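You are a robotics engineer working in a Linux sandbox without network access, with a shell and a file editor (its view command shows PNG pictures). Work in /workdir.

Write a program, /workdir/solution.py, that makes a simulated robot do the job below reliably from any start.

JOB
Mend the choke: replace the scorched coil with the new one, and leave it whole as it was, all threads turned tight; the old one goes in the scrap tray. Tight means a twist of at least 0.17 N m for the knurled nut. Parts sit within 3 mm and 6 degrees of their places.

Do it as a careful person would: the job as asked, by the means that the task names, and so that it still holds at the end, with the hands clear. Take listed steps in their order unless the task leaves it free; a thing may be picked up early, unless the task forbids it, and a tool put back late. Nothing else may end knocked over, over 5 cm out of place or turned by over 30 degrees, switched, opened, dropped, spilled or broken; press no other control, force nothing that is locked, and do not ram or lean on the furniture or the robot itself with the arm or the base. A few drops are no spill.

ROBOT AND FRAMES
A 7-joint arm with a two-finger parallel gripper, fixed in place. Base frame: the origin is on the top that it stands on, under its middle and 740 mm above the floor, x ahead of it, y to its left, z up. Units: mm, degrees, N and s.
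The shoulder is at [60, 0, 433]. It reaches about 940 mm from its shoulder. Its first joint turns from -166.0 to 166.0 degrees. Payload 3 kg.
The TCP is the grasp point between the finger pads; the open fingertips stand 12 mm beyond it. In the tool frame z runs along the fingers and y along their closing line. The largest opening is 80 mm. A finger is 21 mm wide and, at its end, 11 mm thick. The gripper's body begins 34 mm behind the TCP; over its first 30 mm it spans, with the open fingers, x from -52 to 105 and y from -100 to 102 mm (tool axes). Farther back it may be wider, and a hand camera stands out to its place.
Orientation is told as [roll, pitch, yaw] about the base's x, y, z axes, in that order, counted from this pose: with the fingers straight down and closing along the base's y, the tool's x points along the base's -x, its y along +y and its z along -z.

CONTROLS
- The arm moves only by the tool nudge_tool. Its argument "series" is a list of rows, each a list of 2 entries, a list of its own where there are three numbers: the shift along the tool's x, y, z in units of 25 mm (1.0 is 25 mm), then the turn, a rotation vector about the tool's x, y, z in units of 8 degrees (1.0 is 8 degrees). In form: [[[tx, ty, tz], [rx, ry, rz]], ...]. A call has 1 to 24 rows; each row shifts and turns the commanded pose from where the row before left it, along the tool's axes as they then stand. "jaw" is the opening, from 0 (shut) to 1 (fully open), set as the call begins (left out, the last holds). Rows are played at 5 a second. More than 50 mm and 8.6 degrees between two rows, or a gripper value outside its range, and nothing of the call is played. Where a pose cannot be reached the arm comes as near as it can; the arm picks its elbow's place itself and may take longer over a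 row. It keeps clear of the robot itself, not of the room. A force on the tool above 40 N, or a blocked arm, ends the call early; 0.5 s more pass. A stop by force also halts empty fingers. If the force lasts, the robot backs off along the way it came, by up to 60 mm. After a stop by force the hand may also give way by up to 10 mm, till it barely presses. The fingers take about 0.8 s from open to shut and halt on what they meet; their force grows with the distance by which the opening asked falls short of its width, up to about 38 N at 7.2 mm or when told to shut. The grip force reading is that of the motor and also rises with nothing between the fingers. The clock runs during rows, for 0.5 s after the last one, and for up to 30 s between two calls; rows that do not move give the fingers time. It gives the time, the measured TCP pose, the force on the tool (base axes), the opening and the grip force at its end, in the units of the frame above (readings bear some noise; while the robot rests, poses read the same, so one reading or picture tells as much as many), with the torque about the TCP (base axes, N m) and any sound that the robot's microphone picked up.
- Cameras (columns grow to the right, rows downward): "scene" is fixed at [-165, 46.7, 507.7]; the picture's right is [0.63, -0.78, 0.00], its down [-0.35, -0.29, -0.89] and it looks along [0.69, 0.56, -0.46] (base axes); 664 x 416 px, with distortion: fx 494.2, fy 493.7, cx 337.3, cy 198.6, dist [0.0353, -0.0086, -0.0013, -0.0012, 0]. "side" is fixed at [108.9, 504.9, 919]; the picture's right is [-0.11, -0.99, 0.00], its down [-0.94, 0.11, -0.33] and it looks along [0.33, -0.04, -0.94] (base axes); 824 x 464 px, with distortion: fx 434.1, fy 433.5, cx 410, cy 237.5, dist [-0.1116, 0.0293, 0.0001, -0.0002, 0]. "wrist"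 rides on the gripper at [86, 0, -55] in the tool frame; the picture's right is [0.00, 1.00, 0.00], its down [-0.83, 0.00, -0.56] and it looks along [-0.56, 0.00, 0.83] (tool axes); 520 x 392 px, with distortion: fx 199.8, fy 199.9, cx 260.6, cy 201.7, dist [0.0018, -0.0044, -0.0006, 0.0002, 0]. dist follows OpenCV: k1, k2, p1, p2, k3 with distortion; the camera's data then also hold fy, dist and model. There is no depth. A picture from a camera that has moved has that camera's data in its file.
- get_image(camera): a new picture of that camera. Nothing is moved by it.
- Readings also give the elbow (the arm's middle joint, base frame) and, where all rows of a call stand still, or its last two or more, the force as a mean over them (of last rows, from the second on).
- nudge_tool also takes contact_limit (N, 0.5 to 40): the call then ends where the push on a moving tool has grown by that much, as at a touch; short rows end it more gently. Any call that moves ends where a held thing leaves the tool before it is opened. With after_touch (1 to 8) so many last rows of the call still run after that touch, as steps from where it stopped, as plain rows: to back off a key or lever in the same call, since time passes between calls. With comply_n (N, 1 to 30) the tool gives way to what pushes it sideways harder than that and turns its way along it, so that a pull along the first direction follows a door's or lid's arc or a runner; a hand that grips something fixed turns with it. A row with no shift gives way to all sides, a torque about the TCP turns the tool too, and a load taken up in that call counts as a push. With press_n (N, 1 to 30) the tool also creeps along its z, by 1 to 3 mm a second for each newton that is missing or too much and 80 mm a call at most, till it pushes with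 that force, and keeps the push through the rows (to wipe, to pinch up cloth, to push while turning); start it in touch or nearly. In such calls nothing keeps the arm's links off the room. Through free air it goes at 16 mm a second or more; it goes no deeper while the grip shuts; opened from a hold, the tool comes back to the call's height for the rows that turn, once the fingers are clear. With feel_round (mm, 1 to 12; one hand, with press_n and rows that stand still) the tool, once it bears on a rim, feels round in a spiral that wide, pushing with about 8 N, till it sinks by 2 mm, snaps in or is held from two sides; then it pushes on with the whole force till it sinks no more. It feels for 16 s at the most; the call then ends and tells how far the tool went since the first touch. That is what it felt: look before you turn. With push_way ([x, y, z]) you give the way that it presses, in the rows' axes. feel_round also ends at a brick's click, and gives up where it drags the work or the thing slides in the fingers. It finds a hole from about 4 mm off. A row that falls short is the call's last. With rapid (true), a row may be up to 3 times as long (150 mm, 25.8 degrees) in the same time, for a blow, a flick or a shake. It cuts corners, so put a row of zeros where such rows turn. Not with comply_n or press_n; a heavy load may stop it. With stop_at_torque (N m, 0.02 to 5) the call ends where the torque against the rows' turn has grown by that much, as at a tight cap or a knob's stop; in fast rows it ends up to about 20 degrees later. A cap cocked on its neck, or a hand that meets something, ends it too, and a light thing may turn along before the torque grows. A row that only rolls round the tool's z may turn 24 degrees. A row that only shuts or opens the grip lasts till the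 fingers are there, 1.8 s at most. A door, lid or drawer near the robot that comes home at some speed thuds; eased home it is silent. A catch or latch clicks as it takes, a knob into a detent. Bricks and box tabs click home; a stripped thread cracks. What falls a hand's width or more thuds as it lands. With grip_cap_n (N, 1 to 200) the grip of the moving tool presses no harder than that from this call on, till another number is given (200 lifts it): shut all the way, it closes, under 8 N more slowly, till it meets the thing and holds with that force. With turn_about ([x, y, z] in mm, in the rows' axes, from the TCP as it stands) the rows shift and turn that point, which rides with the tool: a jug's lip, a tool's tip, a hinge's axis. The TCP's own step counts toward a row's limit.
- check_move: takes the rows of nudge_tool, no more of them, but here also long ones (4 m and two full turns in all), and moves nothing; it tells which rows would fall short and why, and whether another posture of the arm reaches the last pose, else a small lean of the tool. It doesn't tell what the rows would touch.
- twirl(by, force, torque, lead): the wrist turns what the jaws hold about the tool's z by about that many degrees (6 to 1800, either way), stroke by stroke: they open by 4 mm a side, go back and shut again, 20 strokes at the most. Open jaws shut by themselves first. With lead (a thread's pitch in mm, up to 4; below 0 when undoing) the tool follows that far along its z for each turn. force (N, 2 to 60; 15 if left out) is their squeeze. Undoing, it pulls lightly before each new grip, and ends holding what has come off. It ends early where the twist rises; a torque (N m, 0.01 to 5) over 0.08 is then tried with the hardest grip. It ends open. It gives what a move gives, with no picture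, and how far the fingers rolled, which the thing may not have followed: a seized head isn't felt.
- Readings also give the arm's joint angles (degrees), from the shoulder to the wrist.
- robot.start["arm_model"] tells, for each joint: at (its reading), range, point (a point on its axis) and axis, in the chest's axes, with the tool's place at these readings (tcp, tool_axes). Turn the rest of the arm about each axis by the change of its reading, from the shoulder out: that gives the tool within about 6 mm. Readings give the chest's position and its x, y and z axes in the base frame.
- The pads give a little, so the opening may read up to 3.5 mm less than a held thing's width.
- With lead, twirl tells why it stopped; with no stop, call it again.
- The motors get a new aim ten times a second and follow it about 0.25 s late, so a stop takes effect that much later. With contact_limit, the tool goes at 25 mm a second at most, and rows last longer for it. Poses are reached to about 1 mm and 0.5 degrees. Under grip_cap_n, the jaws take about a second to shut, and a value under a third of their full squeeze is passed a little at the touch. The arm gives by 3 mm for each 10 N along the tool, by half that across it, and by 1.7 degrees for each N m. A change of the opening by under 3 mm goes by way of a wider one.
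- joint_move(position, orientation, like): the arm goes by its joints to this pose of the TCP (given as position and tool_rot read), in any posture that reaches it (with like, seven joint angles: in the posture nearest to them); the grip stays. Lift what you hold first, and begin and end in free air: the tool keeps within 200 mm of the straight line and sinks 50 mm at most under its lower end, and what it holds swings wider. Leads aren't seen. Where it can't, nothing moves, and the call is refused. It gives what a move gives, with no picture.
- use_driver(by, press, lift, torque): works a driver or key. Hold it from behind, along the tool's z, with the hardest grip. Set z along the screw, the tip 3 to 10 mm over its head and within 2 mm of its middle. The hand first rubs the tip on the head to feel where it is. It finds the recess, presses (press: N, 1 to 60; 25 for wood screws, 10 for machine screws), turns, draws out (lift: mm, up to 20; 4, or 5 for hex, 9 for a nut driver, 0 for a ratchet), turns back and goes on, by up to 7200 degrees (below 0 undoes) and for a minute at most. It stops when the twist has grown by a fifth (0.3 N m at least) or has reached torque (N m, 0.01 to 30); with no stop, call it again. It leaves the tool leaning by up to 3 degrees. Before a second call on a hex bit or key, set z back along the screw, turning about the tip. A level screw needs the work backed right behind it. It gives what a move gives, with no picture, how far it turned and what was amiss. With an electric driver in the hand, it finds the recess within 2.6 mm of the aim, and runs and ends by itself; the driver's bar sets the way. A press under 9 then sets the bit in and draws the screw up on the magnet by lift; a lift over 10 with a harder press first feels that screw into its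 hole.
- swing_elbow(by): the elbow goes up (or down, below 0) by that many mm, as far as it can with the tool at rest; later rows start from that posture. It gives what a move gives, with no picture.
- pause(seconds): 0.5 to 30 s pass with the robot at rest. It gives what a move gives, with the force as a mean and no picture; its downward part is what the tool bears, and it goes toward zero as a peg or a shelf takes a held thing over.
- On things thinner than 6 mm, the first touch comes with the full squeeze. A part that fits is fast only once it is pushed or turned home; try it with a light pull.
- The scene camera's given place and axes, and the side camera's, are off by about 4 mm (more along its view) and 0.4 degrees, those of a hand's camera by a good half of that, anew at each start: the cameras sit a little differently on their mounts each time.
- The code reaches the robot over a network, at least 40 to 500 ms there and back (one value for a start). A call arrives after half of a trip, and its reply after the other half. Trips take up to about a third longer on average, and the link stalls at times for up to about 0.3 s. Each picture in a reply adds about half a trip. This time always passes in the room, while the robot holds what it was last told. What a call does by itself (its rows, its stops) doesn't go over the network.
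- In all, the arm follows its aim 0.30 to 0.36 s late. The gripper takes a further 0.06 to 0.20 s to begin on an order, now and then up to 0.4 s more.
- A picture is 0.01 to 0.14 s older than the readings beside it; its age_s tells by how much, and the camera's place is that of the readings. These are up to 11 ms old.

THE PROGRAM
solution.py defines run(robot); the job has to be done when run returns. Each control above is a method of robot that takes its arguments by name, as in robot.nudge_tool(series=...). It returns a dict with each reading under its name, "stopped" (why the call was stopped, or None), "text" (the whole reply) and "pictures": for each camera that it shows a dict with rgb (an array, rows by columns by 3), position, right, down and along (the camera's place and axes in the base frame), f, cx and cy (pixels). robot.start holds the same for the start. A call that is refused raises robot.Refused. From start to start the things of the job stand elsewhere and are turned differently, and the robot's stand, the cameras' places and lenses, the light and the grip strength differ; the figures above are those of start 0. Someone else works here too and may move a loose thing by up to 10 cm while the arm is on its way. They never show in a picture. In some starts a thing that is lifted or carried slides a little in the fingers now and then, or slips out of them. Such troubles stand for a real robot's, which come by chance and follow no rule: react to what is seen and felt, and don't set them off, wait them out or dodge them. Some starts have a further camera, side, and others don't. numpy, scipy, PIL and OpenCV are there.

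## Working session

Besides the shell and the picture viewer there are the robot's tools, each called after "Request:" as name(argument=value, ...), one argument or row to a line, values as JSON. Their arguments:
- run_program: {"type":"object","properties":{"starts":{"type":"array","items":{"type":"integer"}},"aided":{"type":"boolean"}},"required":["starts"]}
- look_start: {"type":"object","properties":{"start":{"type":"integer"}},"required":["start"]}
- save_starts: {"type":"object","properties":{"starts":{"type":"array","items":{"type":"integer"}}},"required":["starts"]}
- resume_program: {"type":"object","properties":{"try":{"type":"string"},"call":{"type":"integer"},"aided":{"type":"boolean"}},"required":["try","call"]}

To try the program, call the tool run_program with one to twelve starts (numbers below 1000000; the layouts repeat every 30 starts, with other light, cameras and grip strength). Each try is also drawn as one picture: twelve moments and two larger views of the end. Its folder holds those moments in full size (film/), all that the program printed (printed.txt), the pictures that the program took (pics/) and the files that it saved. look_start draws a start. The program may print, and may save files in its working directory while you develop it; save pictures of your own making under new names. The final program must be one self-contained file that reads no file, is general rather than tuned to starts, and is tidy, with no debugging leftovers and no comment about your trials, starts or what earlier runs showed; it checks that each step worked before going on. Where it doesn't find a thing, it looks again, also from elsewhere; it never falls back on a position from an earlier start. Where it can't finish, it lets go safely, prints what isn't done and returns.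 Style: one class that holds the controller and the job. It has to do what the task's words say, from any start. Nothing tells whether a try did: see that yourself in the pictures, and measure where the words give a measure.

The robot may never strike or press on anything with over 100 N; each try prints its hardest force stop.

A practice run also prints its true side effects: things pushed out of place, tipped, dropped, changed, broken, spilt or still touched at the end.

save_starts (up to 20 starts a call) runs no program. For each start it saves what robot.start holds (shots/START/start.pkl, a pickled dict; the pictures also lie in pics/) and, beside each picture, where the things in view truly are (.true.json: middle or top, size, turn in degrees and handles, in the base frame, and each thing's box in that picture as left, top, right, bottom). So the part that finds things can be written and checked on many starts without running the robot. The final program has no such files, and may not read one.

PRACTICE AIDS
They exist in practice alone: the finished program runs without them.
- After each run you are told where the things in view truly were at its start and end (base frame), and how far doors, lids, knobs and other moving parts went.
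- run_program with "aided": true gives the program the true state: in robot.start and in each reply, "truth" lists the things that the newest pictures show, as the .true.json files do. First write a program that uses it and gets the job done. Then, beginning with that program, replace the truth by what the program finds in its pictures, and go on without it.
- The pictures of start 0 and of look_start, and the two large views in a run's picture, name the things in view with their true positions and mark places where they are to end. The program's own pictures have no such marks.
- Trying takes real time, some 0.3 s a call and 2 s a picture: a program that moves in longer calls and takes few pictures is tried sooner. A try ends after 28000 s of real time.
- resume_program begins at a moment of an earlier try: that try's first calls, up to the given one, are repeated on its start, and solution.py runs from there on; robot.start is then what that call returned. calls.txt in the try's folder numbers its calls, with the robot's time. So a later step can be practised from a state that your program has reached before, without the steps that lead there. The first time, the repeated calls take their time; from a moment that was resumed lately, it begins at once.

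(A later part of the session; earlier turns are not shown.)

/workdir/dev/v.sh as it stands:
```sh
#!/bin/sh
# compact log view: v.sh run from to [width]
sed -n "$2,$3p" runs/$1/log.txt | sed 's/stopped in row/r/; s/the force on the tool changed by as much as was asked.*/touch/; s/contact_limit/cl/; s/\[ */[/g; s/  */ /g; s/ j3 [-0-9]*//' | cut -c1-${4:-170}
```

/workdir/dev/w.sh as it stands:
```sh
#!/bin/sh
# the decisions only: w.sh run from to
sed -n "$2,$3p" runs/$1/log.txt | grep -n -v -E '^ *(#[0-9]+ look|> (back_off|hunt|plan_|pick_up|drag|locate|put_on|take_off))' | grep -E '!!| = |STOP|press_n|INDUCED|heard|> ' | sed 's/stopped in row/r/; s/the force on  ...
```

```bash
cd /workdir; dev/v.sh 023_start7 325 356 170; echo; dev/w.sh 023_start7 356 520 | head -40; cat dev/loc.py dev/mock.py
```

```text
 #215 572s n2 [610.7 29.5 13.1] -44.8 e [0. 0. -0.1] [0. 0. 0.] F [-0. 0. 0.2] T0.00 op 46.4 jaw=0.58 stops so far: 2, the hardest at 40 N
> scrap scorched coil
 > lift_off scorched coil
 #216 573s n4 [609.2 30.3 158.7] -44.8 e [-1.5 0.8 -1.3] [-0. 0. 0.1] F [0. -0.5 0.1] T0.00 op 46.4 stops so far: 2, the hardest at 40 N
 #217 575s n3 [609.9 30.4 159.9] 5.2 e [0.4 0.3 0.9] [-0.2 0.2 0.2] F [-0.2 -1. -1.1] T-0.03 op 46.4 stops so far: 2, the hardest at 40 N
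 #218 576s n3 [668.8 -38.1 161.4] 5.2 e [0.3 0.9 1.4] [0.1 0.1 0.1] F [0.3 -0.8 0.7] T0.01 op 57.7 jaw=0.72 stops so far: 2, the hardest at 40 N
 #219 look
 > search_choke [view] [668.5 -39. 0. ] 125
 = <[668.5 -38.7 0. ] 40.2> ERR [-0.5 0.3 -0.5] yaw 0.2 tilt 0 [(0.65, 1141), (0.65, 1141), (0.36, 1061), (0.35, 978)]
 #220 582s n23 [669.3 -39.6 59.6] 5.2 e [0.8 -0.6 1.6] [0.1 0. 0.1] F [-0.2 -0.3 -0.3] T0.03 op 57.7 cl=5 stops so far: 2, the hardest at 40 N
 #221 584s n1 [669. -38.7 57.5] 5.2 e [0.5 0.3 -0.5] [0.1 0. 0.1] F [0. -0.5 0.9] T0.02 op 57.7 cl=5 stops so far: 2, the hardest at 40 N
 #222 586s n2 [669. -39. 57.6] 5.2 e [0.5 0. -0.4] [0.1 0. -0.3] F [0.1 0.3 0. ] T-0.03 op 42.9 jaw=0.00 stops so far: 2, the hardest at 40 N
 #223 589s n11 [667.6 -38.6 111. ] 5.2 e [-0.9 0.4 0. ] [-0. -0. -0.3] F [-0.2 0.2 -1.9] T0.00 op 42.9 cl=20 stops so far: 2, the hardest at 40 N
 #224 593s n19 [216.6 -145.1 119.3] -9.8 e [-0.7 2.7 0.8] [-0.2 0.1 -0.2] F [0.4 -1. -1.7] T0.03 op 42.9 stops so far: 2, the hardest at 40 N
 #225 look
 > see scrap tray [view] [203.7 -135.4 0. ] 130
 = True <[204.8 -133.4 0. ] 15.4> ERR [0.8 -2.4 0. ] yaw -0.6 tilt 0 [(0.28, 284), '80/34/31', (0.21, 308), '19/16/13', (0.24, 280), '77/33/29', (0.13, 299), '18/12/9', (
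 #226 595s n3 [218.1 -148.3 81.8] -9.8 e [0.8 -0.5 0.2] [0.1 0.2 -0.3] F [0.4 0. -2. ] T0.02 op 42.9 stops so far: 2, the hardest at 40 N
 #227 599s n16 [216.8 -148.2 47.6] -9.8 e [-0.5 -0.4 16. ] [1.5 1.6 0. ] F [-0.6 -0.5 -1.7] T-0.01 op 42.9 cl=3.00 stops so far: 2, the hardest at 40 N
 !! InterruptedError the coil did not reach the tray's floor
> back_off
 #228 601s n5 [220. -150.5 180.9] -9.8 e [2.7 -2.7 15.9] [1.5 1.6 0.2] F [-0.6 0.2 -1.5] T-0.02 op 42.9 stops so far: 2, the hardest at 40 N
> scrap scorched coil
 #229 604s n8 [220.3 -148.4 133. ] -9.8 e [1.8 -2.3 11.2] [1. 1.2 0. ] F [0.6 1. -2.8] T0.05 op 42.9 stops so far: 2, the hardest at 40 N
 INDUCED scorched coil [-415.1 219.6 100.3]
 #230 605s n2 [220.3 -147.5 128.5] -9.8 e [1.8 -1.7 7.7] [0.6 0.5 0. ] F [-0.2 -0.3 -0.1] T-0.02 op 47.9 jaw=0.60 heard: thud stops so far: 2, the hardest at 40 N
 #231 607s n2 [220.3 -147.6 128.5] -9.8 e [1.8 -1.8 7.7] [0.6 0.5 0. ] F [0. 0.2 -0.2] T0.01 op 0.0 jaw=0.00 stops so far: 2, the hardest at 40 N
 !! InterruptedError the scorched coil slipped out of the fingers
> back_off
 #232 608s n2 [220.3 -147.6 128.5] -9.8 e [1.8 -1.8 7.7] [0.6 0.5 0. ] F [-0.1 -0. 0. ] T-0.01 op 39.8 jaw=0.50 stops so far: 2, the hardest at 40 N
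 #233 609s n1 [221.9 -149.3 171.6] -9.8 e [3.4 -3.5 6.6] [0.8 0.6 0.1] F [0.1 -0.3 0.6] T0.00 op 39.8 stops so far: 2, the hardest at 40 N
> scrap scorched coil

1:> scrap scorched coil
16: = [(0.52, [169.0, -109.0, 24.0], 90), (0.53, [156.0, -77.0, 25.0], 90), (0.34, [180.0, -162.0, 12.0], 47)]
29: = [(0.54, [169.0, -108.0, 24.0], 89), (0.55, [156.0, -77.0, 24.0], 91), (0.29, [169.0, -125.0, 13.0], 47)]
30: = astray [-426.8 269.5 25. ] 89 ERR [-0.9 1.3 -0.8] yaw 89.2 tilt 90
33: = None
36: = [167.1 -101.2 62.2] [-0. -30. 0.] [19.8 2.5 0. ] top
41: !! the fingers cannot get round the scorched coil
45:> scrap scorched coil
59: = [(0.54, [169.0, -108.0, 25.0], 90), (0.53, [169.0, -108.0, 24.0], 90), (0.31, [171.0, -167.0, 16.0], 48)]
60: = astray [-426.8 269.5 25.5] 90 ERR [-0.8 1.3 -0.4] yaw 88.9 tilt 90
63: = None
66: = [167.1 -101.2 62.7] [-0. 30. 0.] [18.5 23.6 0. ] top
71: !! the fingers cannot get round the scorched coil
75:> scrap scorched coil
90: = [(0.55, [169.0, -109.0, 24.0], 90), (0.55, [156.0, -77.0, 25.0], 91), (0.33, [173.0, -164.0, 13.0], 47)]
91: = astray [-427. 269.2 25.4] 90 ERR [-0.9 1. -0.5] yaw 89.2 tilt 90
94: = None
97: = [169. -101.9 61.8] [0. 30. -0.] [19.8 2.5 0. ] top
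100: #294 795s n24 [168.7 -102.1 61.7] -14.8 e [-0.3 -0.2 7.9] F [-0.1 0. 1. ] T0.01 op 0.0 cl=4 STOP r 23: touch
101: #295 797s n5 [169.2 -102. 61.5] -14.9 e [0.5 0.1 -0.2] F [-0.6 0.2 9.6] T0.01 op 0.0 press_n=10 
102: #296 798s n4 [188.9 -99.7 60.3] -14.9 e [-0.1 -0.2 -1.2] F [0.1 1.4 2.8] T-0.02 op 0.0 press_n=10 
104: !! the fingers cannot get round the scorched coil
108:> scrap scorched coil
123: = [(0.54, [181.0, -107.0, 25.0], 90), (0.54, [181.0, -107.0, 25.0], 90), (0.35, [237.0, -92.0, 23.0], 50)]
124: = astray [-416.2 262.8 26. ] 90 ERR [0.2 0.3 1.2] yaw 89.6 tilt 90
127: = (array([175.2, -90.7, 36.7]), 20, array([-0.5, 30. , 0. ]), 'square', 49, 34, 60)
131: !! the arm was stopped on its way
135:> scrap scorched coil
138: = (array([175.2, -90.7, 36.7]), 20, array([-0.5, 30. , 0. ]), 'square', 49, 34, 60)
140: !! the arm was stopped on its way
144:> scrap scorched coil
147: = (array([175.2, -90.7, 36.7]), 20, array([-0.5, 30. , 0. ]), 'square', 49, 34, 60)
149: !! the arm was stopped on its way
153:> scrap scorched coil
156: = (array([175.2, -90.7, 36.7]), 20, array([-0.5, 30. , 0. ]), 'square', 49, 34, 60)
158: !! the arm was stopped on its way
162:> scrap scorched coil
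165: = (array([175.2, -90.7, 36.7]), 20, array([-0.5, 30. , 0. ]), 'square', 49, 34, 60)
# offline test of locate on the drop runs
exec(open('/workdir/dev/mock.py').read())
import json,os
from PIL import Image
sys.path.insert(0,'/workdir/dev'); from mont import mont,lab
_src=open('/workdir/dev/vt.py').read(); exec(_src[_src.index('DOWN=np'):_src.index("exec(open('/workdir/dev/p2")])
_src=open('/workdir/dev/rl.py').read(); exec(_src[_src.index('def rload'):])
def state(run,e):
    j=setup(run); j.choke=e['choke']; j.mount=e['mount']
    for p,(n,pl,po,off) in zip(j.parts,e['parts']): p.name,p.place,p.pose,p.off=n,pl,po,off
    return j
def cases(run):
    V=rload(run,lambda e:'lost' in e); out={}
    for v in V.values(): out.setdefault(v.e['lost'],[]).append(v)
    for i,vs in out.items():
        j=state(run,vs[0].e); yield j,j.parts[i],vs
def judge(part,pose,vs):
    names=[part.name] if 'coil' not in part.name else ['new coil','scorched coil']
    T=[t for v in vs for t in v.T if t['name'] in names]
    if not T: return 'unseen',False
    c=apply(pose,[0,0,part.height/2]); t=min(T,key=lambda t:np.linalg.norm(c-t['centre']))
    tl=t['tilt'] if part.threaded else min(t['tilt'],180-t['tilt']); my=tilt(pose) if part.threaded else min(tilt(pose),180-tilt(pose))
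    ok=np.linalg.norm(c-t['centre'])<3.5 and abs(tl-my)<12
    return f"err {c-t['centre']} tilt {my:.0f}/{tl} z {t['centre'][2]:.0f}",ok
# offline planning tests with a kinematic fake robot
import pickle,time,glob,sys,numpy as np
exec(open('/workdir/dev/p1_geom.py').read()+open('/workdir/dev/p2_parts.py').read()+open('/workdir/dev/p3_map.py').read()+open('/workdir/dev/p4_job.py').read())
np.set_printoptions(suppress=True,precision=1,linewidth=200)
class Fake:
    Refused=ValueError
    def __init__(s,start): s.start=start; s.rows=0; s.path=[]
    def nudge_tool(s,series,**k):
        for t,r in series:
            assert np.linalg.norm(t)<=2 and np.linalg.norm(r)<=3
            s.T=nudged(s.T,np.r_[np.array(t)*25,np.array(r)*8]); s.rows+=1; s.path.append(spot(s.T))
        return dict(position=spot(s.T),tool_rot=Rotation.from_matrix(s.T[:3,:3]@FINGERS_DOWN).as_euler('xyz',degrees=True),text='',stopped=None,opening=80)
def setup(run):
    n=int(run.split('start')[1]); st=pickle.load(open(f'/workdir/shots/{n%30}/start.pkl','rb'))
    j=ChokeRepair(Fake(st)); j.robot.T=j.tool(); m=np.load(f'/workdir/runs/{run}/map.npz'); j.bench,j.free=m['bench'],m['free']
    L=pickle.load(open(f'/workdir/runs/{run}/log.pkl','rb')); e=[e for e in L if e['choke'] is not None and e['parts'][-1][2] is not None and e['parts'][-2][2] is not None][2]
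    j.choke=e['choke']; j.new_coil.pose,j.tray.pose=e['parts'][-2][2],e['parts'][-1][2]; j.new_coil.place=j.tray.place='bench'
    return j
def picture(j,extra=()):
    im=np.zeros(j.bench.shape+(3,),np.uint8); im[j.free]=(70,70,70); im[j.bench]+=np.uint8([0,70,0])
    im[relief_of(j.scene())>0]=(0,0,255)
    for p in j.parts:
        if p.park is not None: im[relief_of(placed(p.solids,p.park))>0]=(0,255,255); im[stamp(apply(p.park,[[-x,0,0] for x in range(60,100,3)]))]=(255,120,0)
    for pts in extra: im[stamp(pts)]=(255,255,255)
    cv2.circle(im,(212,200),156,(255,255,0),1); c=cells(spot(j.choke)*.8)
    return cv2.resize(cv2.copyMakeBorder(im,80,80,80,80,0)[c[1]:c[1]+160,c[0]:c[0]+160][::-1],None,fx=2,fy=2,interpolation=0)
```

```bash
cd /workdir; sed -n 225,236p runs/023_start7/calls.txt | cut -c1-400; dev/v.sh 023_start7 480 500 330; grep -n "scrap scorched" -A16 runs/013_start7/log.txt | cut -c1-170 | tail -12
```

```text
225 593.4 s get_image
226 595.3 s nudge_tool
227 599.3 s nudge_tool
228 601.0 s nudge_tool
229 603.5 s nudge_tool
230 605.2 s nudge_tool
231 606.9 s nudge_tool
232 608.5 s nudge_tool
233 609.4 s nudge_tool
234 611.4 s nudge_tool
235 612.9 s nudge_tool
236 613.0 s get_image
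 > pick_up scorched coil
 > plan_grasp scorched coil
 = (array([175.2, -90.7, 36.7]), 20, array([-0.5, 30. , 0. ]), 'square', 49, 34, 60)
 #312 838s n7 [369.5 -115.4 164.6] 19.7 e [-0.4 -0.4 -0.4] [0.1 0. -0.1] F [0.1 0.3 0. ] T-0.04 op 80.0 stops so far: 2, the hardest at 40 N
 #313 841s n9 [175.3 -90.2 146.9] 24.5 e [0.1 0.5 1.9] [-0.1 -0.2 -0. ] F [-0.8 0.2 -0.9] T0.01 op 48.0 jaw=0.60 stops so far: 2, the hardest at 40 N
 #314 842s n3 [175.3 -90.3 140.2] 24.1 e [0.1 0.4 18.5] [1.8 1.6 -0. ] F [0.2 0.5 -0.1] T0.04 op 48.0 jaw=0.60 out of reach, approached as far as the arm can: row 2 (row 2: the arm would meet the robot's body; short by 8.0 mm and 1.0 degrees) stops so far: 2, the hardest at 40 N
 !! InterruptedError the arm was stopped on its way
> back_off
 #315 844s n2 [175.3 -90.2 140.2] 24.1 e [0.1 0.4 10.6] [0.8 0.8 0. ] F [0.1 -0.1 0.1] T0.02 op 61.8 jaw=0.78 stops so far: 2, the hardest at 40 N
 #316 844s n1 [174.6 -93. 174. ] 24.9 e [-0.6 -2.4 9. ] [0.8 0.6 0.1] F [0.9 -0.1 -0.1] T0.00 op 61.8 stops so far: 2, the hardest at 40 N
> scrap scorched coil
 > pick_up scorched coil
 > plan_grasp scorched coil
 = (array([175.2, -90.7, 36.7]), 20, array([-0.5, 30. , 0. ]), 'square', 49, 34, 60)
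 #317 846s n4 [174.6 -90.6 140.3] 24.2 e [-0.6 0.1 18.6] [1.8 2. -0. ] F [-0.7 0.3 -0.3] T0.01 op 47.9 jaw=0.60 out of reach, approached as far as the arm can: row 3 (row 3: the arm would meet the robot's body; short by 4.0 mm and 1.0 degrees) stops so far: 2, the hardest at 40 N
 !! InterruptedError the arm was stopped on its way
> back_off
 #318 848s n2 [174.7 -91.6 139.9] 24.2 e [-0.4 -0.5 5.6] [0.3 0.8 0.1] F [-0.1 0. -0.1] T-0.01 op 62.0 jaw=0.77 stops so far: 2, the hardest at 40 N
 #319 849s n1 [174.7 -91.1 171.4] 24.9 e [-0.4 0. 6.4] [0.3 0.4 0.1] F [0.2 -0.7 0. ] T0.00 op 62.0 stops so far: 2, the hardest at 40 N
> scrap scorched coil
 > pick_up scorched coil
296-    = <[668.5 -38.8   0. ] 40.3> ERR [ 0.5 -0.8 -0.5] yaw 0.3 tilt 0 [(0.55, 1129), (0.55, 1129), (0.25, 1150), (0.26, 1122)]
297-  #192 389s n5 [669.8 -39.2  78.1] 185.3 e [ 1.1 -0.1  0.1] [ 0.  -0.1  0. ] F [ 0.1 -0.2  0.5] T-0.03 op 57.3 j3 12  
298-  #193 391s n6 [668.9 -39.3  57.4] 185.3 e [ 0.2 -0.2 -0.6] [ 0.  -0.1  0. ] F [ 1.3  0.6 -0.3] T0.02 op 57.3 j3 11 contact_limit=5 
299-  #194 393s n2 [668.8 -38.2  57.4] 185.3 e [ 0.1  0.9 -0.6] [ 0.1 -0.1  0.3] F [-0.3  1.8 -0. ] T0.23 op 21.7 j3 11 jaw=0.00 
300-  !! InterruptedError the fingers did not close on the scorched coil
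301-> back_off
302- #195 394s n2 [668.9 -39.7  57.3] 185.3 e [ 0.2 -0.6 -0.7] [ 0.1 -0.1 -0.2] F [0.1 0.6 0.1] T-0.02 op 39.6 j3 11 jaw=0.50 
303- #196 396s n3 [669.2 -39.5 163.3] 185.3 e [ 0.5 -0.4 -0.7] [ 0.1 -0.1 -0.3] F [-0.3  0.2  0.2] T0.00 op 39.6 j3 15  
304-> let_go
305- > back_off
306-  #197 397s n2 [669.5 -39.5 163.6] 185.2 e [ 0.7 -0.3 -0.3] [ 0.1 -0.1 -0.2] F [-0.2 -0.1  0. ] T-0.01 op 53.3 j3 15 jaw=0.67 
307- #198 398s n3 [669.  -39.8 259.1] 185.2 e [ 0.2 -0.6 -0.9] [-0.   0.1 -0.1] F [ 0.1 -0.2  0.1] T-0.01 op 53.3 j3 19  
```

View /workdir/runs/023_start7/film.png

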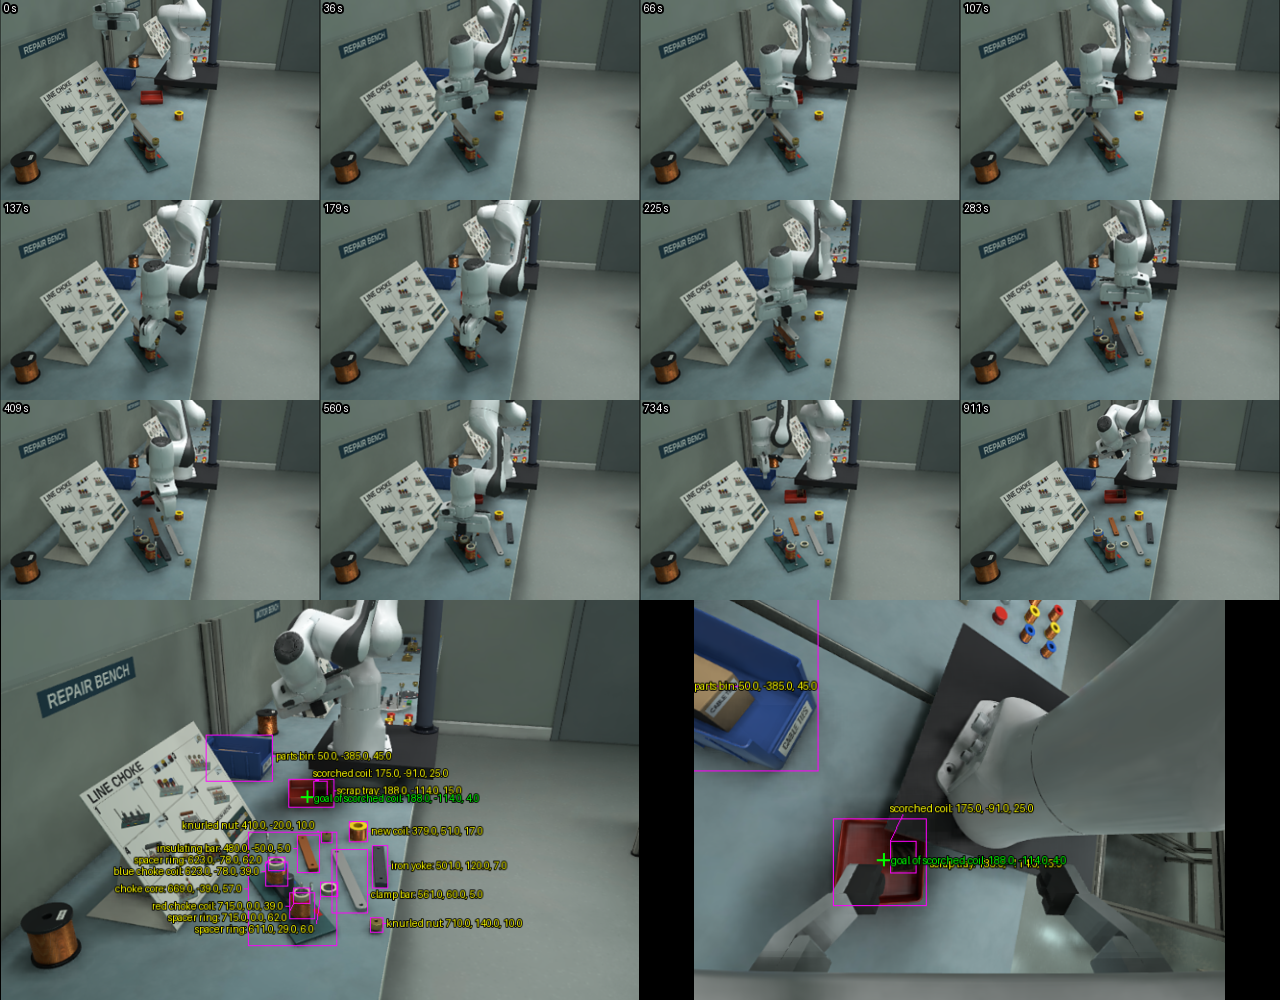

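```bash
cd /workdir; dev/w.sh 023_start8 345 790 170 | head -75; echo ======; dev/w.sh 023_start1 640 790 170 | head -30; echo =====; dev/w.sh 023_start1 900 1200 170 | head -40
```

```text
2: #227 589s n11 [602.5 451.7 102.2] 102.2 e [0.6 0.7 4.4] F [0.3 0.2 -2.7] T0.04 op 25.8 cl=2 STOP r 9: touch
3: > is_down
4: = False []
7: #230 595s n11 [600.7 452.1 99.9] 102.1 e [0. 0.3 2.1] F [1. 1.2 -4.1] T-0.01 op 25.8 cl=2 STOP r 11: touch
8: > is_down
9: = False []
12: #233 600s n11 [602.7 452.7 104.5] 102.2 e [0.1 0.5 6.7] F [-0.1 1.1 -2.8] T0.03 op 25.8 cl=2 STOP r 8: touch
13: > is_down
14: = False []
16: > set_aside
18: #236 608s n16 [420.2 530.4 16.7] 56.7 e [0.2 0.5 10.9] F [0.3 1. -2. ] T0.05 op 25.8 cl=3.00 STOP r 12: touch
20: > study_choke
24: > search_choke [view] [601.6 452. 0. ] 200
25: = <[600.9 452.1 0. ] 102.2> ERR [-0.1 0.1 -0.5] yaw 0.2 tilt 0 [(0.68, 1346), (0.68, 1346), (0.42, 1344), (0.41, 1355), (0.29, 1354)]
34: = <[601.4 452. 0. ] 102.0> ERR [0.4 -0. -0.5] yaw -0.0 tilt 0 [(0.67, 3052)]
35: !! the iron yoke does not go over its posts
41: = (array([420.2, 530.5, 14. ]), 57, array([0., 0., 0.]), 'usual', 0, 26, 0)
46: > see iron yoke [view] [420.2 530.5 0. ] 130
47: = True <[420. 529.8 0. ] 56.6> ERR [0. -0.2 0. ] yaw -0.4 tilt 0 [(0.66, 159), '67/75/76', (0.31, 185), '76/90/88', (0.4, 159), '64/69/69', (0.66, 159), '67/75/76']
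52: > insert
57: #262 658s n11 [601. 452. 80.7] 102.2 e [-0.4 -0.1 8.2] F [-0.4 0.3 -4.1] T0.02 op 26.1 cl=6 STOP r 10: touch
58: > is_down
59: = True []
63: > on_seat iron yoke [view]
64: = True [(0.7, 149), '56/62/62']
68: = (array([319.6, 320. , 13.5]), 102, array([0., 0., 0.]), 'usual', 0, 22, 0)
72: > see insulating bar [view] [319.6 320. 0. ] 130
73: = True <[319.8 320. 0. ] 101.9> ERR [-0.2 -0. 0. ] yaw -0.1 tilt 0 [(0.76, 154), '100/62/37', (0.54, 154), '104/65/39', (0.53, 153), '92/57/35', (0.22, 181), '77/12/6
78: > insert
82: #276 687s n7 [601.7 452.6 94.4] 102.1 e [0.3 0.6 8.1] F [-0.6 -0.4 -0.5] T-0.05 op 21.2 cl=6 STOP r 6: touch
83: > is_down
84: = True []
88: > on_seat insulating bar [view]
89: = True [(0.78, 154), '89/59/38']
93: = (array([456.2, 449.9, 13.5]), 72, array([0., 0., 0.]), 'usual', 0, 24, 0)
97: > see clamp bar [view] [459.9 461.4 0. ] 130
98: = True <[459.9 461.4 0. ] 72.1> ERR [-0.1 0.4 0. ] yaw 0.1 tilt 0 [(0.91, 194), '144/154/146', (0.68, 203), '154/168/162', (0.74, 194), '139/146/139', (0.52, 205), '1
103: > insert
105: INDUCED clamp bar [13.4 45. 126.3]
106: #288 709s n2 [602.9 441. 139.3] 102.0 e [-1. 0.6 1. ] F [0. 0.1 -0.2] T0.00 op 28.2 jaw=0.35 heard: thud
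108: !! the clamp bar slipped out of the fingers
127: = [(0.64, [552.0, 456.0, 6.0], 14), (0.45, [554.0, 422.0, 3.0], 10), (0.41, [663.0, 590.0, 152.0], 22)]
128: = astray [14.5 47.3 6.7] 14 ERR [-0.1 0.1 -0.5] yaw 0.1 tilt 16
131: = None
134: = [551. 552.9 38.2] [0. 45. 0.] [-69.7 -6.2 0. ] top
137: #307 772s n28 [551. 552.5 33.8] 180.3 e [0. -0.4 3.6] F [0.5 0.4 1. ] T-0.02 op 0.0 cl=4 STOP r 4: touch
138: #308 774s n5 [551.2 552.8 33.8] 180.2 e [0.2 0.3 0. ] F [-0.6 -1.4 8.8] T-0.04 op 0.0 press_n=10 
139: #309 778s n15 [483.3 547.2 26.1] 180.3 e [1.8 0.6 -7.7] F [4.3 0.7 10.5] T0.01 op 0.0 press_n=10 
141: !! the fingers cannot get round the clamp bar
161: = [(0.76, [525.0, 460.0, -1.0], 2), (0.5, [550.0, 400.0, -1.0], 2), (0.29, [516.0, 488.0, 29.0], 17)]
162: = bench [23.5 72.8 0. ] 0 ERR [0.4 -0.2 0. ] yaw 0.1 tilt 0
165: = (array([487.4, 553.4, 16.9]), 112, array([-0., 30., -0.]), 'square', 100, 24, 0)
170: > see clamp bar [view] [525.4 459.8 0. ] 130
171: = True <[525.3 459.5 0. ] 112.0> ERR [0.3 -0.5 0. ] yaw -0.0 tilt 0 [(0.89, 178), '236/235/223', (0.67, 194), '248/247/239', (0.79, 159), '222/220/208', (0.4, 185), 
176: > set_aside
178: = <[450. 450. 0.] 97.0>
180: #335 854s n16 [438.7 550.7 16.8] 97.1 e [1. 0.4 7.6] F [0. 0.4 0. ] T0.07 op 23.7 cl=3.00 STOP r 15: touch
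182: !! the clamp bar needs a new grip
201: = [(0.69, [451.0, 450.0, -1.0], 0), (0.5, [447.0, 481.0, -2.0], 0), (0.5, [455.0, 421.0, -1.0], 0)]
202: = bench [29.7 147.5 0. ] 0 ERR [-0. 0.4 0. ] yaw 0.1 tilt 0
205: = (array([452.5, 438.5, 13.5]), 97, array([0., 0., 0.]), 'usual', 0, 24, 0)
210: > see clamp bar [view] [451. 450.4 0. ] 130
211: = True <[451.2 450.3 0. ] 97.1> ERR [0.2 0.3 0. ] yaw 0.1 tilt 0 [(0.9, 194), '140/146/139', (0.68, 203), '145/153/146', (0.68, 194), '134/140/131', (0.9, 194), '140
216: !! the clamp bar slipped out of the fingers
235: = [(0.69, [450.0, 449.0, -1.0], 0), (0.49, [446.0, 482.0, -1.0], 0), (0.49, [574.0, 446.0, 3.0], 18)]
236: = bench [28.8 148.9 0. ] 0 ERR [-0.2 0.3 0. ] yaw 0.1 tilt 0
239: = (array([449.8, 449.3, 17.1]), 97, array([0., 45., 0.]), 'square', 54, 24, 0)
244: > see clamp bar [view] [449.8 449.3 0. ] 130
245: = True <[450. 449.6 0. ] 97.1> ERR [-0. 0.6 0. ] yaw 0.1 tilt 0 [(0.93, 145), '254/253/242', (0.7, 178), '254/254/250', (0.76, 153), '254/254/251', (0.73, 103), '126
250: > set_aside
252: #382 994s n17 [450.6 450.9 17.3] 97.1 e [0.6 0.7 8. ] F [0.3 0.8 0.2] T0.02 op 23.6 cl=3.00 STOP r 15: touch
254: !! the clamp bar needs a new grip
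273: = [(0.63, [450.0, 451.0, -1.0], 0), (0.45, [446.0, 483.0, -2.0], 1), (0.45, [454.0, 419.0, -1.0], 1)]
274: = bench [30.2 148.1 0. ] 0 ERR [-0.7 -0.2 0. ] yaw 0.2 tilt 0
277: = (array([450.3, 450.8, 17.1]), 97, array([0., 45., -0.]), 'square', 54, 24, 0)
======
1: = None
4: = [426.5 426. 29.4] [0. -30. 0.] [70.5 -84.4 0. ] top
7: #406 1234s n29 [425. 426.1 29.8] 90.2 e [-1.5 0.1 8.4] F [0.7 -1.1 1.1] T0.03 op 0.2 cl=4 STOP r 4: touch
8: #407 1236s n5 [425. 426.1 29.7] 90.3 e [0. 0. -0.1] F [-2.4 -1.9 9.8] T0.02 op 0.2 press_n=10 
9: #408 1242s n23 [496.1 344.1 29. ] 90.3 e [0.6 2.4 -0.7] F [-2.7 3.2 9.4] T-0.05 op 0.2 press_n=10 
11: !! the fingers cannot get round the iron yoke
30: = [(0.58, [498.0, 397.0, -1.0], 0), (0.32, [494.0, 493.0, 39.0], 107), (0.31, [562.0, 371.0, 26.0], 81)]
31: = bench [-63.7 -98.4 0. ] 0 ERR [-0.6 0.1 0. ] yaw 0.1 tilt 0
34: = (array([504. , 411.8, 16.9]), 69, array([-0., -30., 0.]), 'square', 57, 26, 0)
39: > see iron yoke [view] [498.4 397.1 0. ] 130
40: = True <[499.3 396.2 0. ] 68.9> ERR [0.3 -0.8 0. ] yaw -0.1 tilt 0 [(0.33, 133), '73/91/87', (0.53, 109), '78/97/100', (0.25, 140), '73/93/88', (0.53, 109), '78/97/10
44: > set_aside
46: = <[550. 280. 0.] -6.1>
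48: #432 1313s n16 [568.2 277.7 27.2] -6.1 e [2.1 -0.6 18. ] F [0.2 0.7 -2.7] T-0.01 op 25.7 cl=3.00 STOP r 9: touch
50: !! the iron yoke needs a new grip
69: = [(0.56, [553.0, 280.0, 7.0], 6), (0.29, [602.0, 352.0, 25.0], 88)]
70: = astray [-72.2 -227.6 7.8] 6 ERR [0.3 0.2 -0.2] yaw -0.2 tilt 7
73: = (array([553.9, 278.8, 21.7]), -4, array([-2.6, 5.6, -0. ]), 'usual', 2, 26, 0)
80: > set_aside
83: #456 1383s n16 [550.1 280. 24.4] -6.1 e [-0.1 0. 18. ] F [0.3 0.6 -3.1] T-0.02 op 25.7 cl=3.00 STOP r 9: touch
86: > lift_off spacer ring
91: > search_choke [view] [507.3 514. 0. ] 125
92: = <[478. 541.5 0. ] 39.1> ERR [-0. -0.5 -0.5] yaw 0.1 tilt 0 [(0.14, 1199), (0.55, 1226), (0.38, 1053), (0.34, 1216)]
93: > study_choke
96: > search_choke [view] [507.3 514. 0. ] 200
97: = <[478.2 541.2 0. ] 39.1> ERR [0.2 -0.8 -0.5] yaw 0.1 tilt 0 [(0.17, 1341), (0.62, 1349), (0.41, 1316), (0.39, 1349), (0.28, 1356)]
106: = <[478.2 541.7 0. ] 39.2> ERR [0.2 -0.3 -0.5] yaw 0.2 tilt 0 [(0.62, 3494)]
107: !! the choke was not where it had been
111: > lift_off spacer ring
115: > search_choke [view] [478.2 541.7 0. ] 125
=====
14: = [(0.57, [551.0, 280.0, 7.0], 6), (0.25, [596.0, 355.0, 37.0], 100)]
15: = bench [-109.2 -248.7 0. ] 0 ERR [-0.4 -0. -7. ] yaw 0.3 tilt 7
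18: = (array([550.6, 280. , 14. ]), -5, array([0., 0., -0.]), 'usual', 0, 26, 0)
23: > see iron yoke [view] [550.6 280. 0. ] 130
24: = True <[554.4 279.3 0. ] -5.2> ERR [3.4 -0.7 -7. ] yaw -0.2 tilt 7 [(0.22, 187), '107/116/107', (0.28, 180), '107/117/108', (0.21, 131), '94/61/37', (0.23, 200), '10
25: #579 1676s n20 [554.1 279.1 21.8] -5.1 e [-0.3 -0.2 7.8] F [0.4 0.4 0.6] T0.02 op 39.7 cl=5 STOP r 18: touch
26: !! the fingers came down on something at the iron yoke
46: = [(0.58, [551.0, 279.0, 5.0], 30), (0.4, [567.0, 352.0, -2.0], 9), (0.26, [634.0, 167.0, 3.0], 36)]
47: = astray [-109.4 -249.5 6.6] 30 ERR [-0.4 -0.3 0.7] yaw 0.2 tilt 27
50: = (array([550.6, 275.7, 16.9]), 174, array([-0., 30., 0.]), 'rough', 216, 30, 8)
56: > set_aside
58: = <[300. 340. 0.] -140.8>
61: #602 1744s n16 [298.2 342.1 28.8] 219.1 e [-0.9 -0.2 22.5] F [-0.5 0.9 -4. ] T0.02 op 29.1 cl=3.00 STOP r 8: touch
62: !! the bench is not clear for the iron yoke
66: > set_aside
68: = <[250. 300. 0.] -140.9>
71: #606 1753s n16 [248.8 303. 25.6] 219.1 e [-0.3 0.7 19.3] F [0.5 -0.3 -3.8] T-0.03 op 29.1 cl=3.00 STOP r 9: touch
72: !! the bench is not clear for the iron yoke
76: > set_aside
78: = <[250. 300. 0.] -140.7>
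81: #610 1763s n16 [248.6 303. 25.8] 219.4 e [-0.5 0.7 19.5] F [-0.1 -0.9 -3.3] T0.03 op 29.1 cl=3.00 STOP r 9: touch
82: !! the bench is not clear for the iron yoke
86: > set_aside
88: = <[300. 340. 0.] -140.7>
91: #614 1772s n16 [296.1 344.7 25.4] 219.6 e [-3. 2.4 19.1] F [-0.8 -0.2 -3.4] T0.01 op 29.1 cl=3.00 STOP r 9: touch
92: !! the bench is not clear for the iron yoke
96: > set_aside
98: = <[300. 340. 0.] -140.4>
101: #618 1782s n16 [296.9 345.2 25.3] 219.8 e [-2.2 2.9 19. ] F [-1.1 0.1 -3.8] T0.00 op 29.1 cl=3.00 STOP r 10: touch
102: !! the bench is not clear for the iron yoke
106: > set_aside
108: = <[240. 360. 0.] 54.8>
111: #622 1794s n16 [241. 357.4 35.9] 54.9 e [-0.5 -0.7 29.6] F [1. -1. -4.5] T-0.04 op 29.1 cl=3.00 STOP r 7: touch
112: !! the bench is not clear for the iron yoke
116: > set_aside
118: = <[240. 360. 0.] 54.8>
121: #626 1803s n16 [241.5 358.6 35.6] 54.7 e [0. 0.5 29.3] F [0.7 -1. -4.2] T-0.01 op 29.1 cl=3.00 STOP r 7: touch
122: !! the bench is not clear for the iron yoke
126: > set_aside
128: = <[240. 360. 0.] 54.8>
```

```bash
cd /workdir; dev/w.sh 023_start4 185 240 170; dev/w.sh 023_start3 425 735 150 | head -70
```

```text
1: > lift_off iron yoke
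5: > search_choke [view] [458.9 56. 0. ] 125
6: = <[458.8 56. 0. ] 41.0> ERR [-0.2 0. -0.5] yaw -0.0 tilt 0 [(0.68, 839), (0.68, 839), (0.41, 878), (0.44, 768)]
11: > set_aside
13: INDUCED iron yoke [73.9 -209.9 42.2]
16: !! the iron yoke slipped out of the fingers
35: = [(0.68, [655.0, -68.0, -1.0], 1)]
36: = bench [66.2 -222.2 0. ] 0 ERR [-0.2 -0.1 -0. ] yaw -0.3 tilt 0
39: = (array([685.4, -60.7, 18.1]), 14, array([0., -30., 0.]), 'square', 65, 26, 0)
44: > see iron yoke [view] [654.8 -68.1 0. ] 130
45: = True <[654.3 -68.3 0. ] -166.3> ERR [-0.7 -0.3 -0. ] yaw -0.3 tilt 0 [(0.67, 107), '49/56/56', (0.86, 99), '49/55/56', (0.45, 150), '53/60/61', (0.23, 193), '93/114
49: > set_aside
51: !! RuntimeError there is no room on the bench for the iron yoke
52:> let_go
53: > set_aside
55: !! RuntimeError there is no room on the bench for the iron yoke
4: = (array([360.6, 190. , 13.5]), 26, array([0., 0., -0.]), 'usual', 0, 22, 0)
9: > see insulating bar [view] [360.6 190. 0. ] 130
10: = True <[360.7 190.4 0. ] 25.5> ERR [-0.3 0.4 0. ] yaw -0.5 tilt 0 [(0.8, 154), '102/63/39', (0.58, 154), '102/63/37', (0.57, 153), '101/63/38', (
14: > insert
16: INDUCED insulating bar [-83.9 -2.8 123.2]
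19: !! the insulating bar slipped out of the fingers
38: = [(0.59, [559.0, 306.0, 4.0], 24), (0.23, [427.0, 294.0, 52.0], 13), (0.23, [428.0, 386.0, 16.0], 79)]
51: = [(0.58, [559.0, 306.0, 4.0], 23)]
52: = astray [-82.2 -51.2 4.3] 23 ERR [0.2 -0.4 -0.1] yaw 0.1 tilt 157
55: = None
58: = [512.8 273.8 28.9] [0. 0. -0.] [-15.5 -12.6 0. ] top
61: #319 828s n31 [513.2 273.2 29.6] 90.1 e [0.4 -0.6 8.7] F [0.5 -0.1 -0.2] T0.01 op 0.1 cl=4 STOP r 4: touch
62: #320 830s n5 [513.7 273.4 29.2] 90.1 e [0.5 0.2 -0.4] F [-1.1 -2.9 9.8] T-0.02 op 0.1 press_n=10 
63: #321 832s n4 [499.3 262. 21.8] 90.1 e [1.1 1.2 -7.4] F [1.7 2. 6.6] T0.01 op 0.1 press_n=10 
65: !! the fingers cannot get round the insulating bar
84: = [(0.61, [558.0, 302.0, 0.0], 4), (0.28, [412.0, 373.0, 28.0], 101), (0.21, [406.0, 279.0, 25.0], 14)]
85: = bench [-85.5 -53.5 0. ] 0 unseen
88: = None
91: = [535. 264.7 24.2] [-0. 15. 0.] [-63.9 -28.5 0. ] top
94: #339 893s n31 [536.3 264.1 53.6] 119.9 e [1.3 -0.6 37.4] F [0.2 -0.7 0.3] T-0.03 op 0.1 cl=4 STOP r 21: touch
96: !! the fingers cannot get round the insulating bar
115: = [(0.62, [558.0, 302.0, -0.0], 4)]
116: = bench [-85.4 -53.4 0. ] 0 unseen
119: = None
122: = [535. 264.8 24.2] [0. 15. -0.] [-28.6 -74.7 0. ] top
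125: #357 954s n32 [535.9 263.4 51.2] 119.8 e [0.9 -1.4 35. ] F [0.8 -1.6 -1.1] T-0.06 op 0.0 cl=4 STOP r 22: touch
127: !! the fingers cannot get round the insulating bar
146: = [(0.59, [558.0, 302.0, 0.0], 3)]
147: = bench [-85.5 -53.4 0. ] 0 unseen
150: = None
153: = [534.9 264.8 24.2] [-0. 15. 0.] [-64. -28.4 0. ] top
156: #375 1016s n31 [535.3 264.4 56.8] 120.0 e [0.4 -0.4 40.6] F [0. -0.7 0.1] T-0.02 op 0.0 cl=4 STOP r 20: touch
158: !! the fingers cannot get round the insulating bar
177: = [(0.59, [558.0, 303.0, 1.0], 5), (0.22, [410.0, 385.0, 23.0], 82)]
178: = bench [-85.4 -53.1 0. ] 0 unseen
181: = None
184: = [513.2 272.6 24.2] [0. -15. 0.] [-19.9 2.1 0. ] top
187: #394 1079s n30 [513.1 272.3 24.2] 105.2 e [-0.1 -0.3 8. ] F [1. 1. 0.7] T-0.01 op 0.1 cl=4 STOP r 5: touch
188: #395 1081s n5 [513.5 272.4 23.9] 105.2 e [0.4 0.1 -0.3] F [-2.6 -1.2 8.6] T-0.04 op 0.1 press_n=10 
189: #396 1083s n4 [495.5 273.8 24.2] 105.2 e [1.9 -0.7 0.3] F [3.2 -0.6 9.1] T0.00 op 0.1 press_n=10 
191: !! the fingers cannot get round the insulating bar
210: = [(0.64, [551.0, 286.0, 0.0], 0), (0.34, [397.0, 376.0, 17.0], 25), (0.24, [396.0, 284.0, 30.0], 14)]
211: = bench [-101.6 -60.9 0. ] 0 ERR [0.6 0.2 0. ] yaw -0.0 tilt 180
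214: = (array([491. , 265.7, 15.7]), 19, array([0., -15., 0.]), 'square', 76, 22, 0)
219: > see insulating bar [view] [550.6 286.2 0. ] 130
220: = True <[550.9 286.5 0. ] 19.0> ERR [0.9 0.5 0. ] yaw -0.0 tilt 180 [(0.81, 156), '101/61/34', (0.56, 157), '102/61/35', (0.64, 156), '101/60/34'
224: > set_aside
226: = <[420. 140. 0.] -26.0>
229: #421 1159s n16 [363.1 167.4 16.5] -26.1 e [0.1 -0.4 8.1] F [-0.6 1.1 0.8] T-0.01 op 21.2 cl=3.00 STOP r 14: touch
231: !! the insulating bar needs a new grip
249: = [(0.71, [419.0, 139.0, 0.0], 1), (0.49, [443.0, 127.0, 0.0], 1), (0.32, [395.0, 260.0, 13.0], 70)]
250: = bench [-297.1 -87. 0. ] 0 unseen
253: = (array([419.1, 139.1, 13.5]), -27, array([0., 0., 0.]), 'usual', 0, 22, 0)
258: > see insulating bar [view] [419.1 139.1 0. ] 130
259: = True <[419.3 139.2 0. ] 153.3> unseen [(0.77, 154), '75/44/21', (0.55, 155), '75/43/21', (0.54, 153), '78/46/23', (0.47, 155), '73/42/21', (0.3
264: > insert
268: #447 1239s n11 [587.8 398.2 99. ] 40.3 e [-0.3 -0.4 1.6] F [0.3 0.2 0.3] T0.03 op 21.1 cl=2 STOP r 11: touch
269: > is_down
271: = True [(0.67, 120), (0.21, 117)]
275: > on_seat insulating bar [view]
276: = True [(0.63, 154), '76/48/29']
280: = (array([497.4, 510.4, 13.5]), 236, array([0., 0., -0.]), 'usual', 0, 24, 0)
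285: > see clamp bar [view] [490.6 500.5 0. ] 130
286: = True <[491.2 499.4 0. ] 56.2> ERR [0.2 -0.6 0. ] yaw 0.2 tilt 0 [(0.86, 194), '89/92/90', (0.67, 203), '86/90/88', (0.69, 187), '91/94/92', (0.
290: > insert
294: #462 1270s n11 [598.3 407.3 103.9] 220.6 e [0.8 0.6 7.8] F [-0.9 -1.3 -0.3] T-0.01 op 23.1 cl=6 STOP r 10: touch
295: > is_down
296: = True []
300: > on_seat clamp bar [view]
301: = True [(0.67, 190), '79/84/82']
```

```bash
cd /workdir; cat dev/p1_geom.py | sed -n 1,140p; cat /tmp/t3.py; cat dev/mont.py; ls runs/*/map.npz | sed 's/runs.//; s/.map.npz//' | awk -F_start '{a[$2]=a[$2]" "$1} END {for (k in a) printf "%s:%s; ", k, a[k]}'
```

```text
"""Mend the line choke: take it apart, swap the scorched coil for the new one, build it up again.

Lengths are in mm, angles in degrees, forces in N and twists in N m.  A pose is a 4 x 4 matrix
from a thing's own frame (origin in the middle of its foot, x along it, z up) to the base frame.
"""
import re
from contextlib import suppress
from functools import cache
from itertools import product
from types import SimpleNamespace as Record

import cv2
import numpy as np
from scipy.ndimage import maximum_filter1d
from scipy.spatial.transform import Rotation

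# ------------------------------------------------------------------------------------ geometry

UP = np.array([0.0, 0.0, 1.0])


def wrap(angle, period=360):
    return (angle + period / 2) % period - period / 2


def ray(angle):
    angle = np.radians(angle)
    return np.stack([np.cos(angle), np.sin(angle), np.zeros_like(angle)], axis=-1)


def at_height(point, height):
    return np.array([point[0], point[1], height], float)


def apart(a, b):
    return float(np.hypot(a[0] - b[0], a[1] - b[1]))


def turn(vector):
    return Rotation.from_rotvec(vector, degrees=True).as_matrix()


def turn_between(axes, other):
    return Rotation.from_matrix(axes.T @ other).as_rotvec(degrees=True)


def frame(position, axes=np.eye(3)):
    pose = np.eye(4)
    pose[:3, :3], pose[:3, 3] = axes, position
    return pose


def upright(position, yaw=0.0):
    return frame(position, turn(UP * yaw))


def nudged(pose, step):
    return pose @ frame(step[:3], turn(step[3:]))


def step_between(pose, other):
    return np.r_[apply(inverse(pose), spot(other)), turn_between(pose[:3, :3], other[:3, :3])]


def raised(pose, by):
    return frame(UP * by) @ pose


def lifted_to(pose, height):
    return raised(pose, height - pose[2, 3])


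def pivoted(pose, point, vector):
    """A pose turned about one of its own points, by a rotation vector in its own axes."""
    return pose @ frame(point, turn(vector)) @ frame(-np.asarray(point, float))


def apply(pose, points):
    return np.asarray(points, float) @ pose[:3, :3].T + pose[:3, 3]


def spot(pose):
    return pose[:3, 3].copy()


def heading(pose):
    return float(np.degrees(np.arctan2(pose[1, 0], pose[0, 0])))


def tilt(pose):
    return float(np.degrees(np.arccos(np.clip(pose[2, 2], -1, 1))))


def inverse(pose):
    return frame(-pose[:3, :3].T @ pose[:3, 3], pose[:3, :3].T)


# -------------------------------------------------------------------------------------- shapes

def line(start, end, spacing=3.0):
    """Samples along an edge, each a point followed by the edge's direction."""
    start, end = np.array(start, float), np.array(end, float)
    length = np.linalg.norm(end - start)
    count = max(1, round(length / spacing))
    points = start + np.outer((np.arange(count) + 0.5) / count, end - start)
    return np.hstack([points, np.tile((end - start) / length, (count, 1))])


def circle(diameter, x, z):
    angles = np.linspace(0, 360, 4 * max(4, round(diameter / 3)), endpoint=False)
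    return np.hstack([ray(angles) * diameter / 2 + [x, 0, z], ray(angles + 90)])


def loop(outline, z):
    return np.vstack([line([*a, z], [*b, z]) for a, b in zip(outline, np.roll(outline, -1, 0))])


def rectangle(length, width, corner=0.0):
    """An outline, anticlockwise, with its corners cut off or not."""
    x, y = length / 2, width / 2
    half = [[x, corner - y], [x, y - corner], [x - corner, y], [corner - x, y]]
    half = np.array(half if corner else half[:2])
    return np.vstack([half, -half])


def prism(outline, low, high, edges, round_about=None, hollow=0):
    """A convex solid: the planes that bound it, for hiding things, and its edges."""
    sides = np.roll(outline, -1, 0) - outline
    normals = np.c_[sides[:, 1], -sides[:, 0]] / np.linalg.norm(sides, axis=1)[:, None]
    planes = np.c_[normals, np.zeros(len(normals)), (normals * outline).sum(1)]
    planes = np.vstack([planes, [0, 0, 1, high], [0, 0, -1, -low]])
    return Record(planes=planes, edges=np.vstack(edges), low=low, high=high, round=round_about,
                  hollow=hollow)


def block(length, width, low, high, corner=0.0, holes=(0, 0), rim=0, hollow=0):
    outline = rectangle(length, width, corner)
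    edges = [loop(outline, high), loop(outline, low)]
    offset, diameter = holes
    if diameter:
exec(open('/workdir/dev/loc.py').read())
done=set(); ims=[]
for f in sorted(glob.glob('/workdir/runs/*/map.npz'),reverse=True):
    run=f.split('/')[-2]; n=int(run.split('start')[1])
    if n in done or int(run[:3])>20: continue
    done.add(n)
    try:
        j=setup(run); j.bench=j.bench&(room(relief_of(j.scene())>0)<220)
        if not j.nuts_in_reach(spot(j.choke),heading(j.choke)): j.choke=j.plan_slide()[-1]
        for P in (*j.bars,j.rings[1],*j.nuts): j.plan_parking(P,inverse(P.grip),spot(j.seat_of(P)),j.seat_yaws(P))
        im=picture(j); cv2.putText(im,str(n),(5,20),0,0.6,(255,255,255)); ims.append(cv2.resize(im,(240,240),interpolation=cv2.INTER_AREA))
    except Exception as e: print(run,repr(e))
ims+=[ims[0]*0]*(30-len(ims))
cv2.imwrite('/tmp/a.png',np.vstack([np.hstack(ims[i:i+6]) for i in range(0,30,6)]))
import pickle,sys,cv2,numpy as np
def mont(ims,cols,out='/tmp/a.png'):
    h=max(i.shape[0] for i in ims); w=max(i.shape[1] for i in ims)
    ims=[cv2.copyMakeBorder(i,0,h-i.shape[0],0,w-i.shape[1],cv2.BORDER_CONSTANT) for i in ims]
    while len(ims)%cols: ims.append(ims[0]*0)
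    cv2.imwrite(out,np.vstack([np.hstack(ims[i:i+cols]) for i in range(0,len(ims),cols)]))
def lab(im,t):
    im=np.ascontiguousarray(im); cv2.putText(im,str(t),(3,14),0,.5,(0,255,255),1); return im
0: 013 023; 1: 013 023; 2: 013 023; 3: 013 023; 4: 013 023; 5: 013 023; 6: 013 019; 7: 012 013 023; 8: 013 023; 9: 013 019; 10: 013 023; 11: 019 020; 12: 019 023; 13: 012 020; 14: 019; 15: 019; 16: 020; 17: 019; 18: 020; 19: 019 023; 20: 019; 21: 020; 22: 020; 23: 020; 24: 020; 25: 020; 26: 020; 27: 023; 28: 020; 29: 020; 
```

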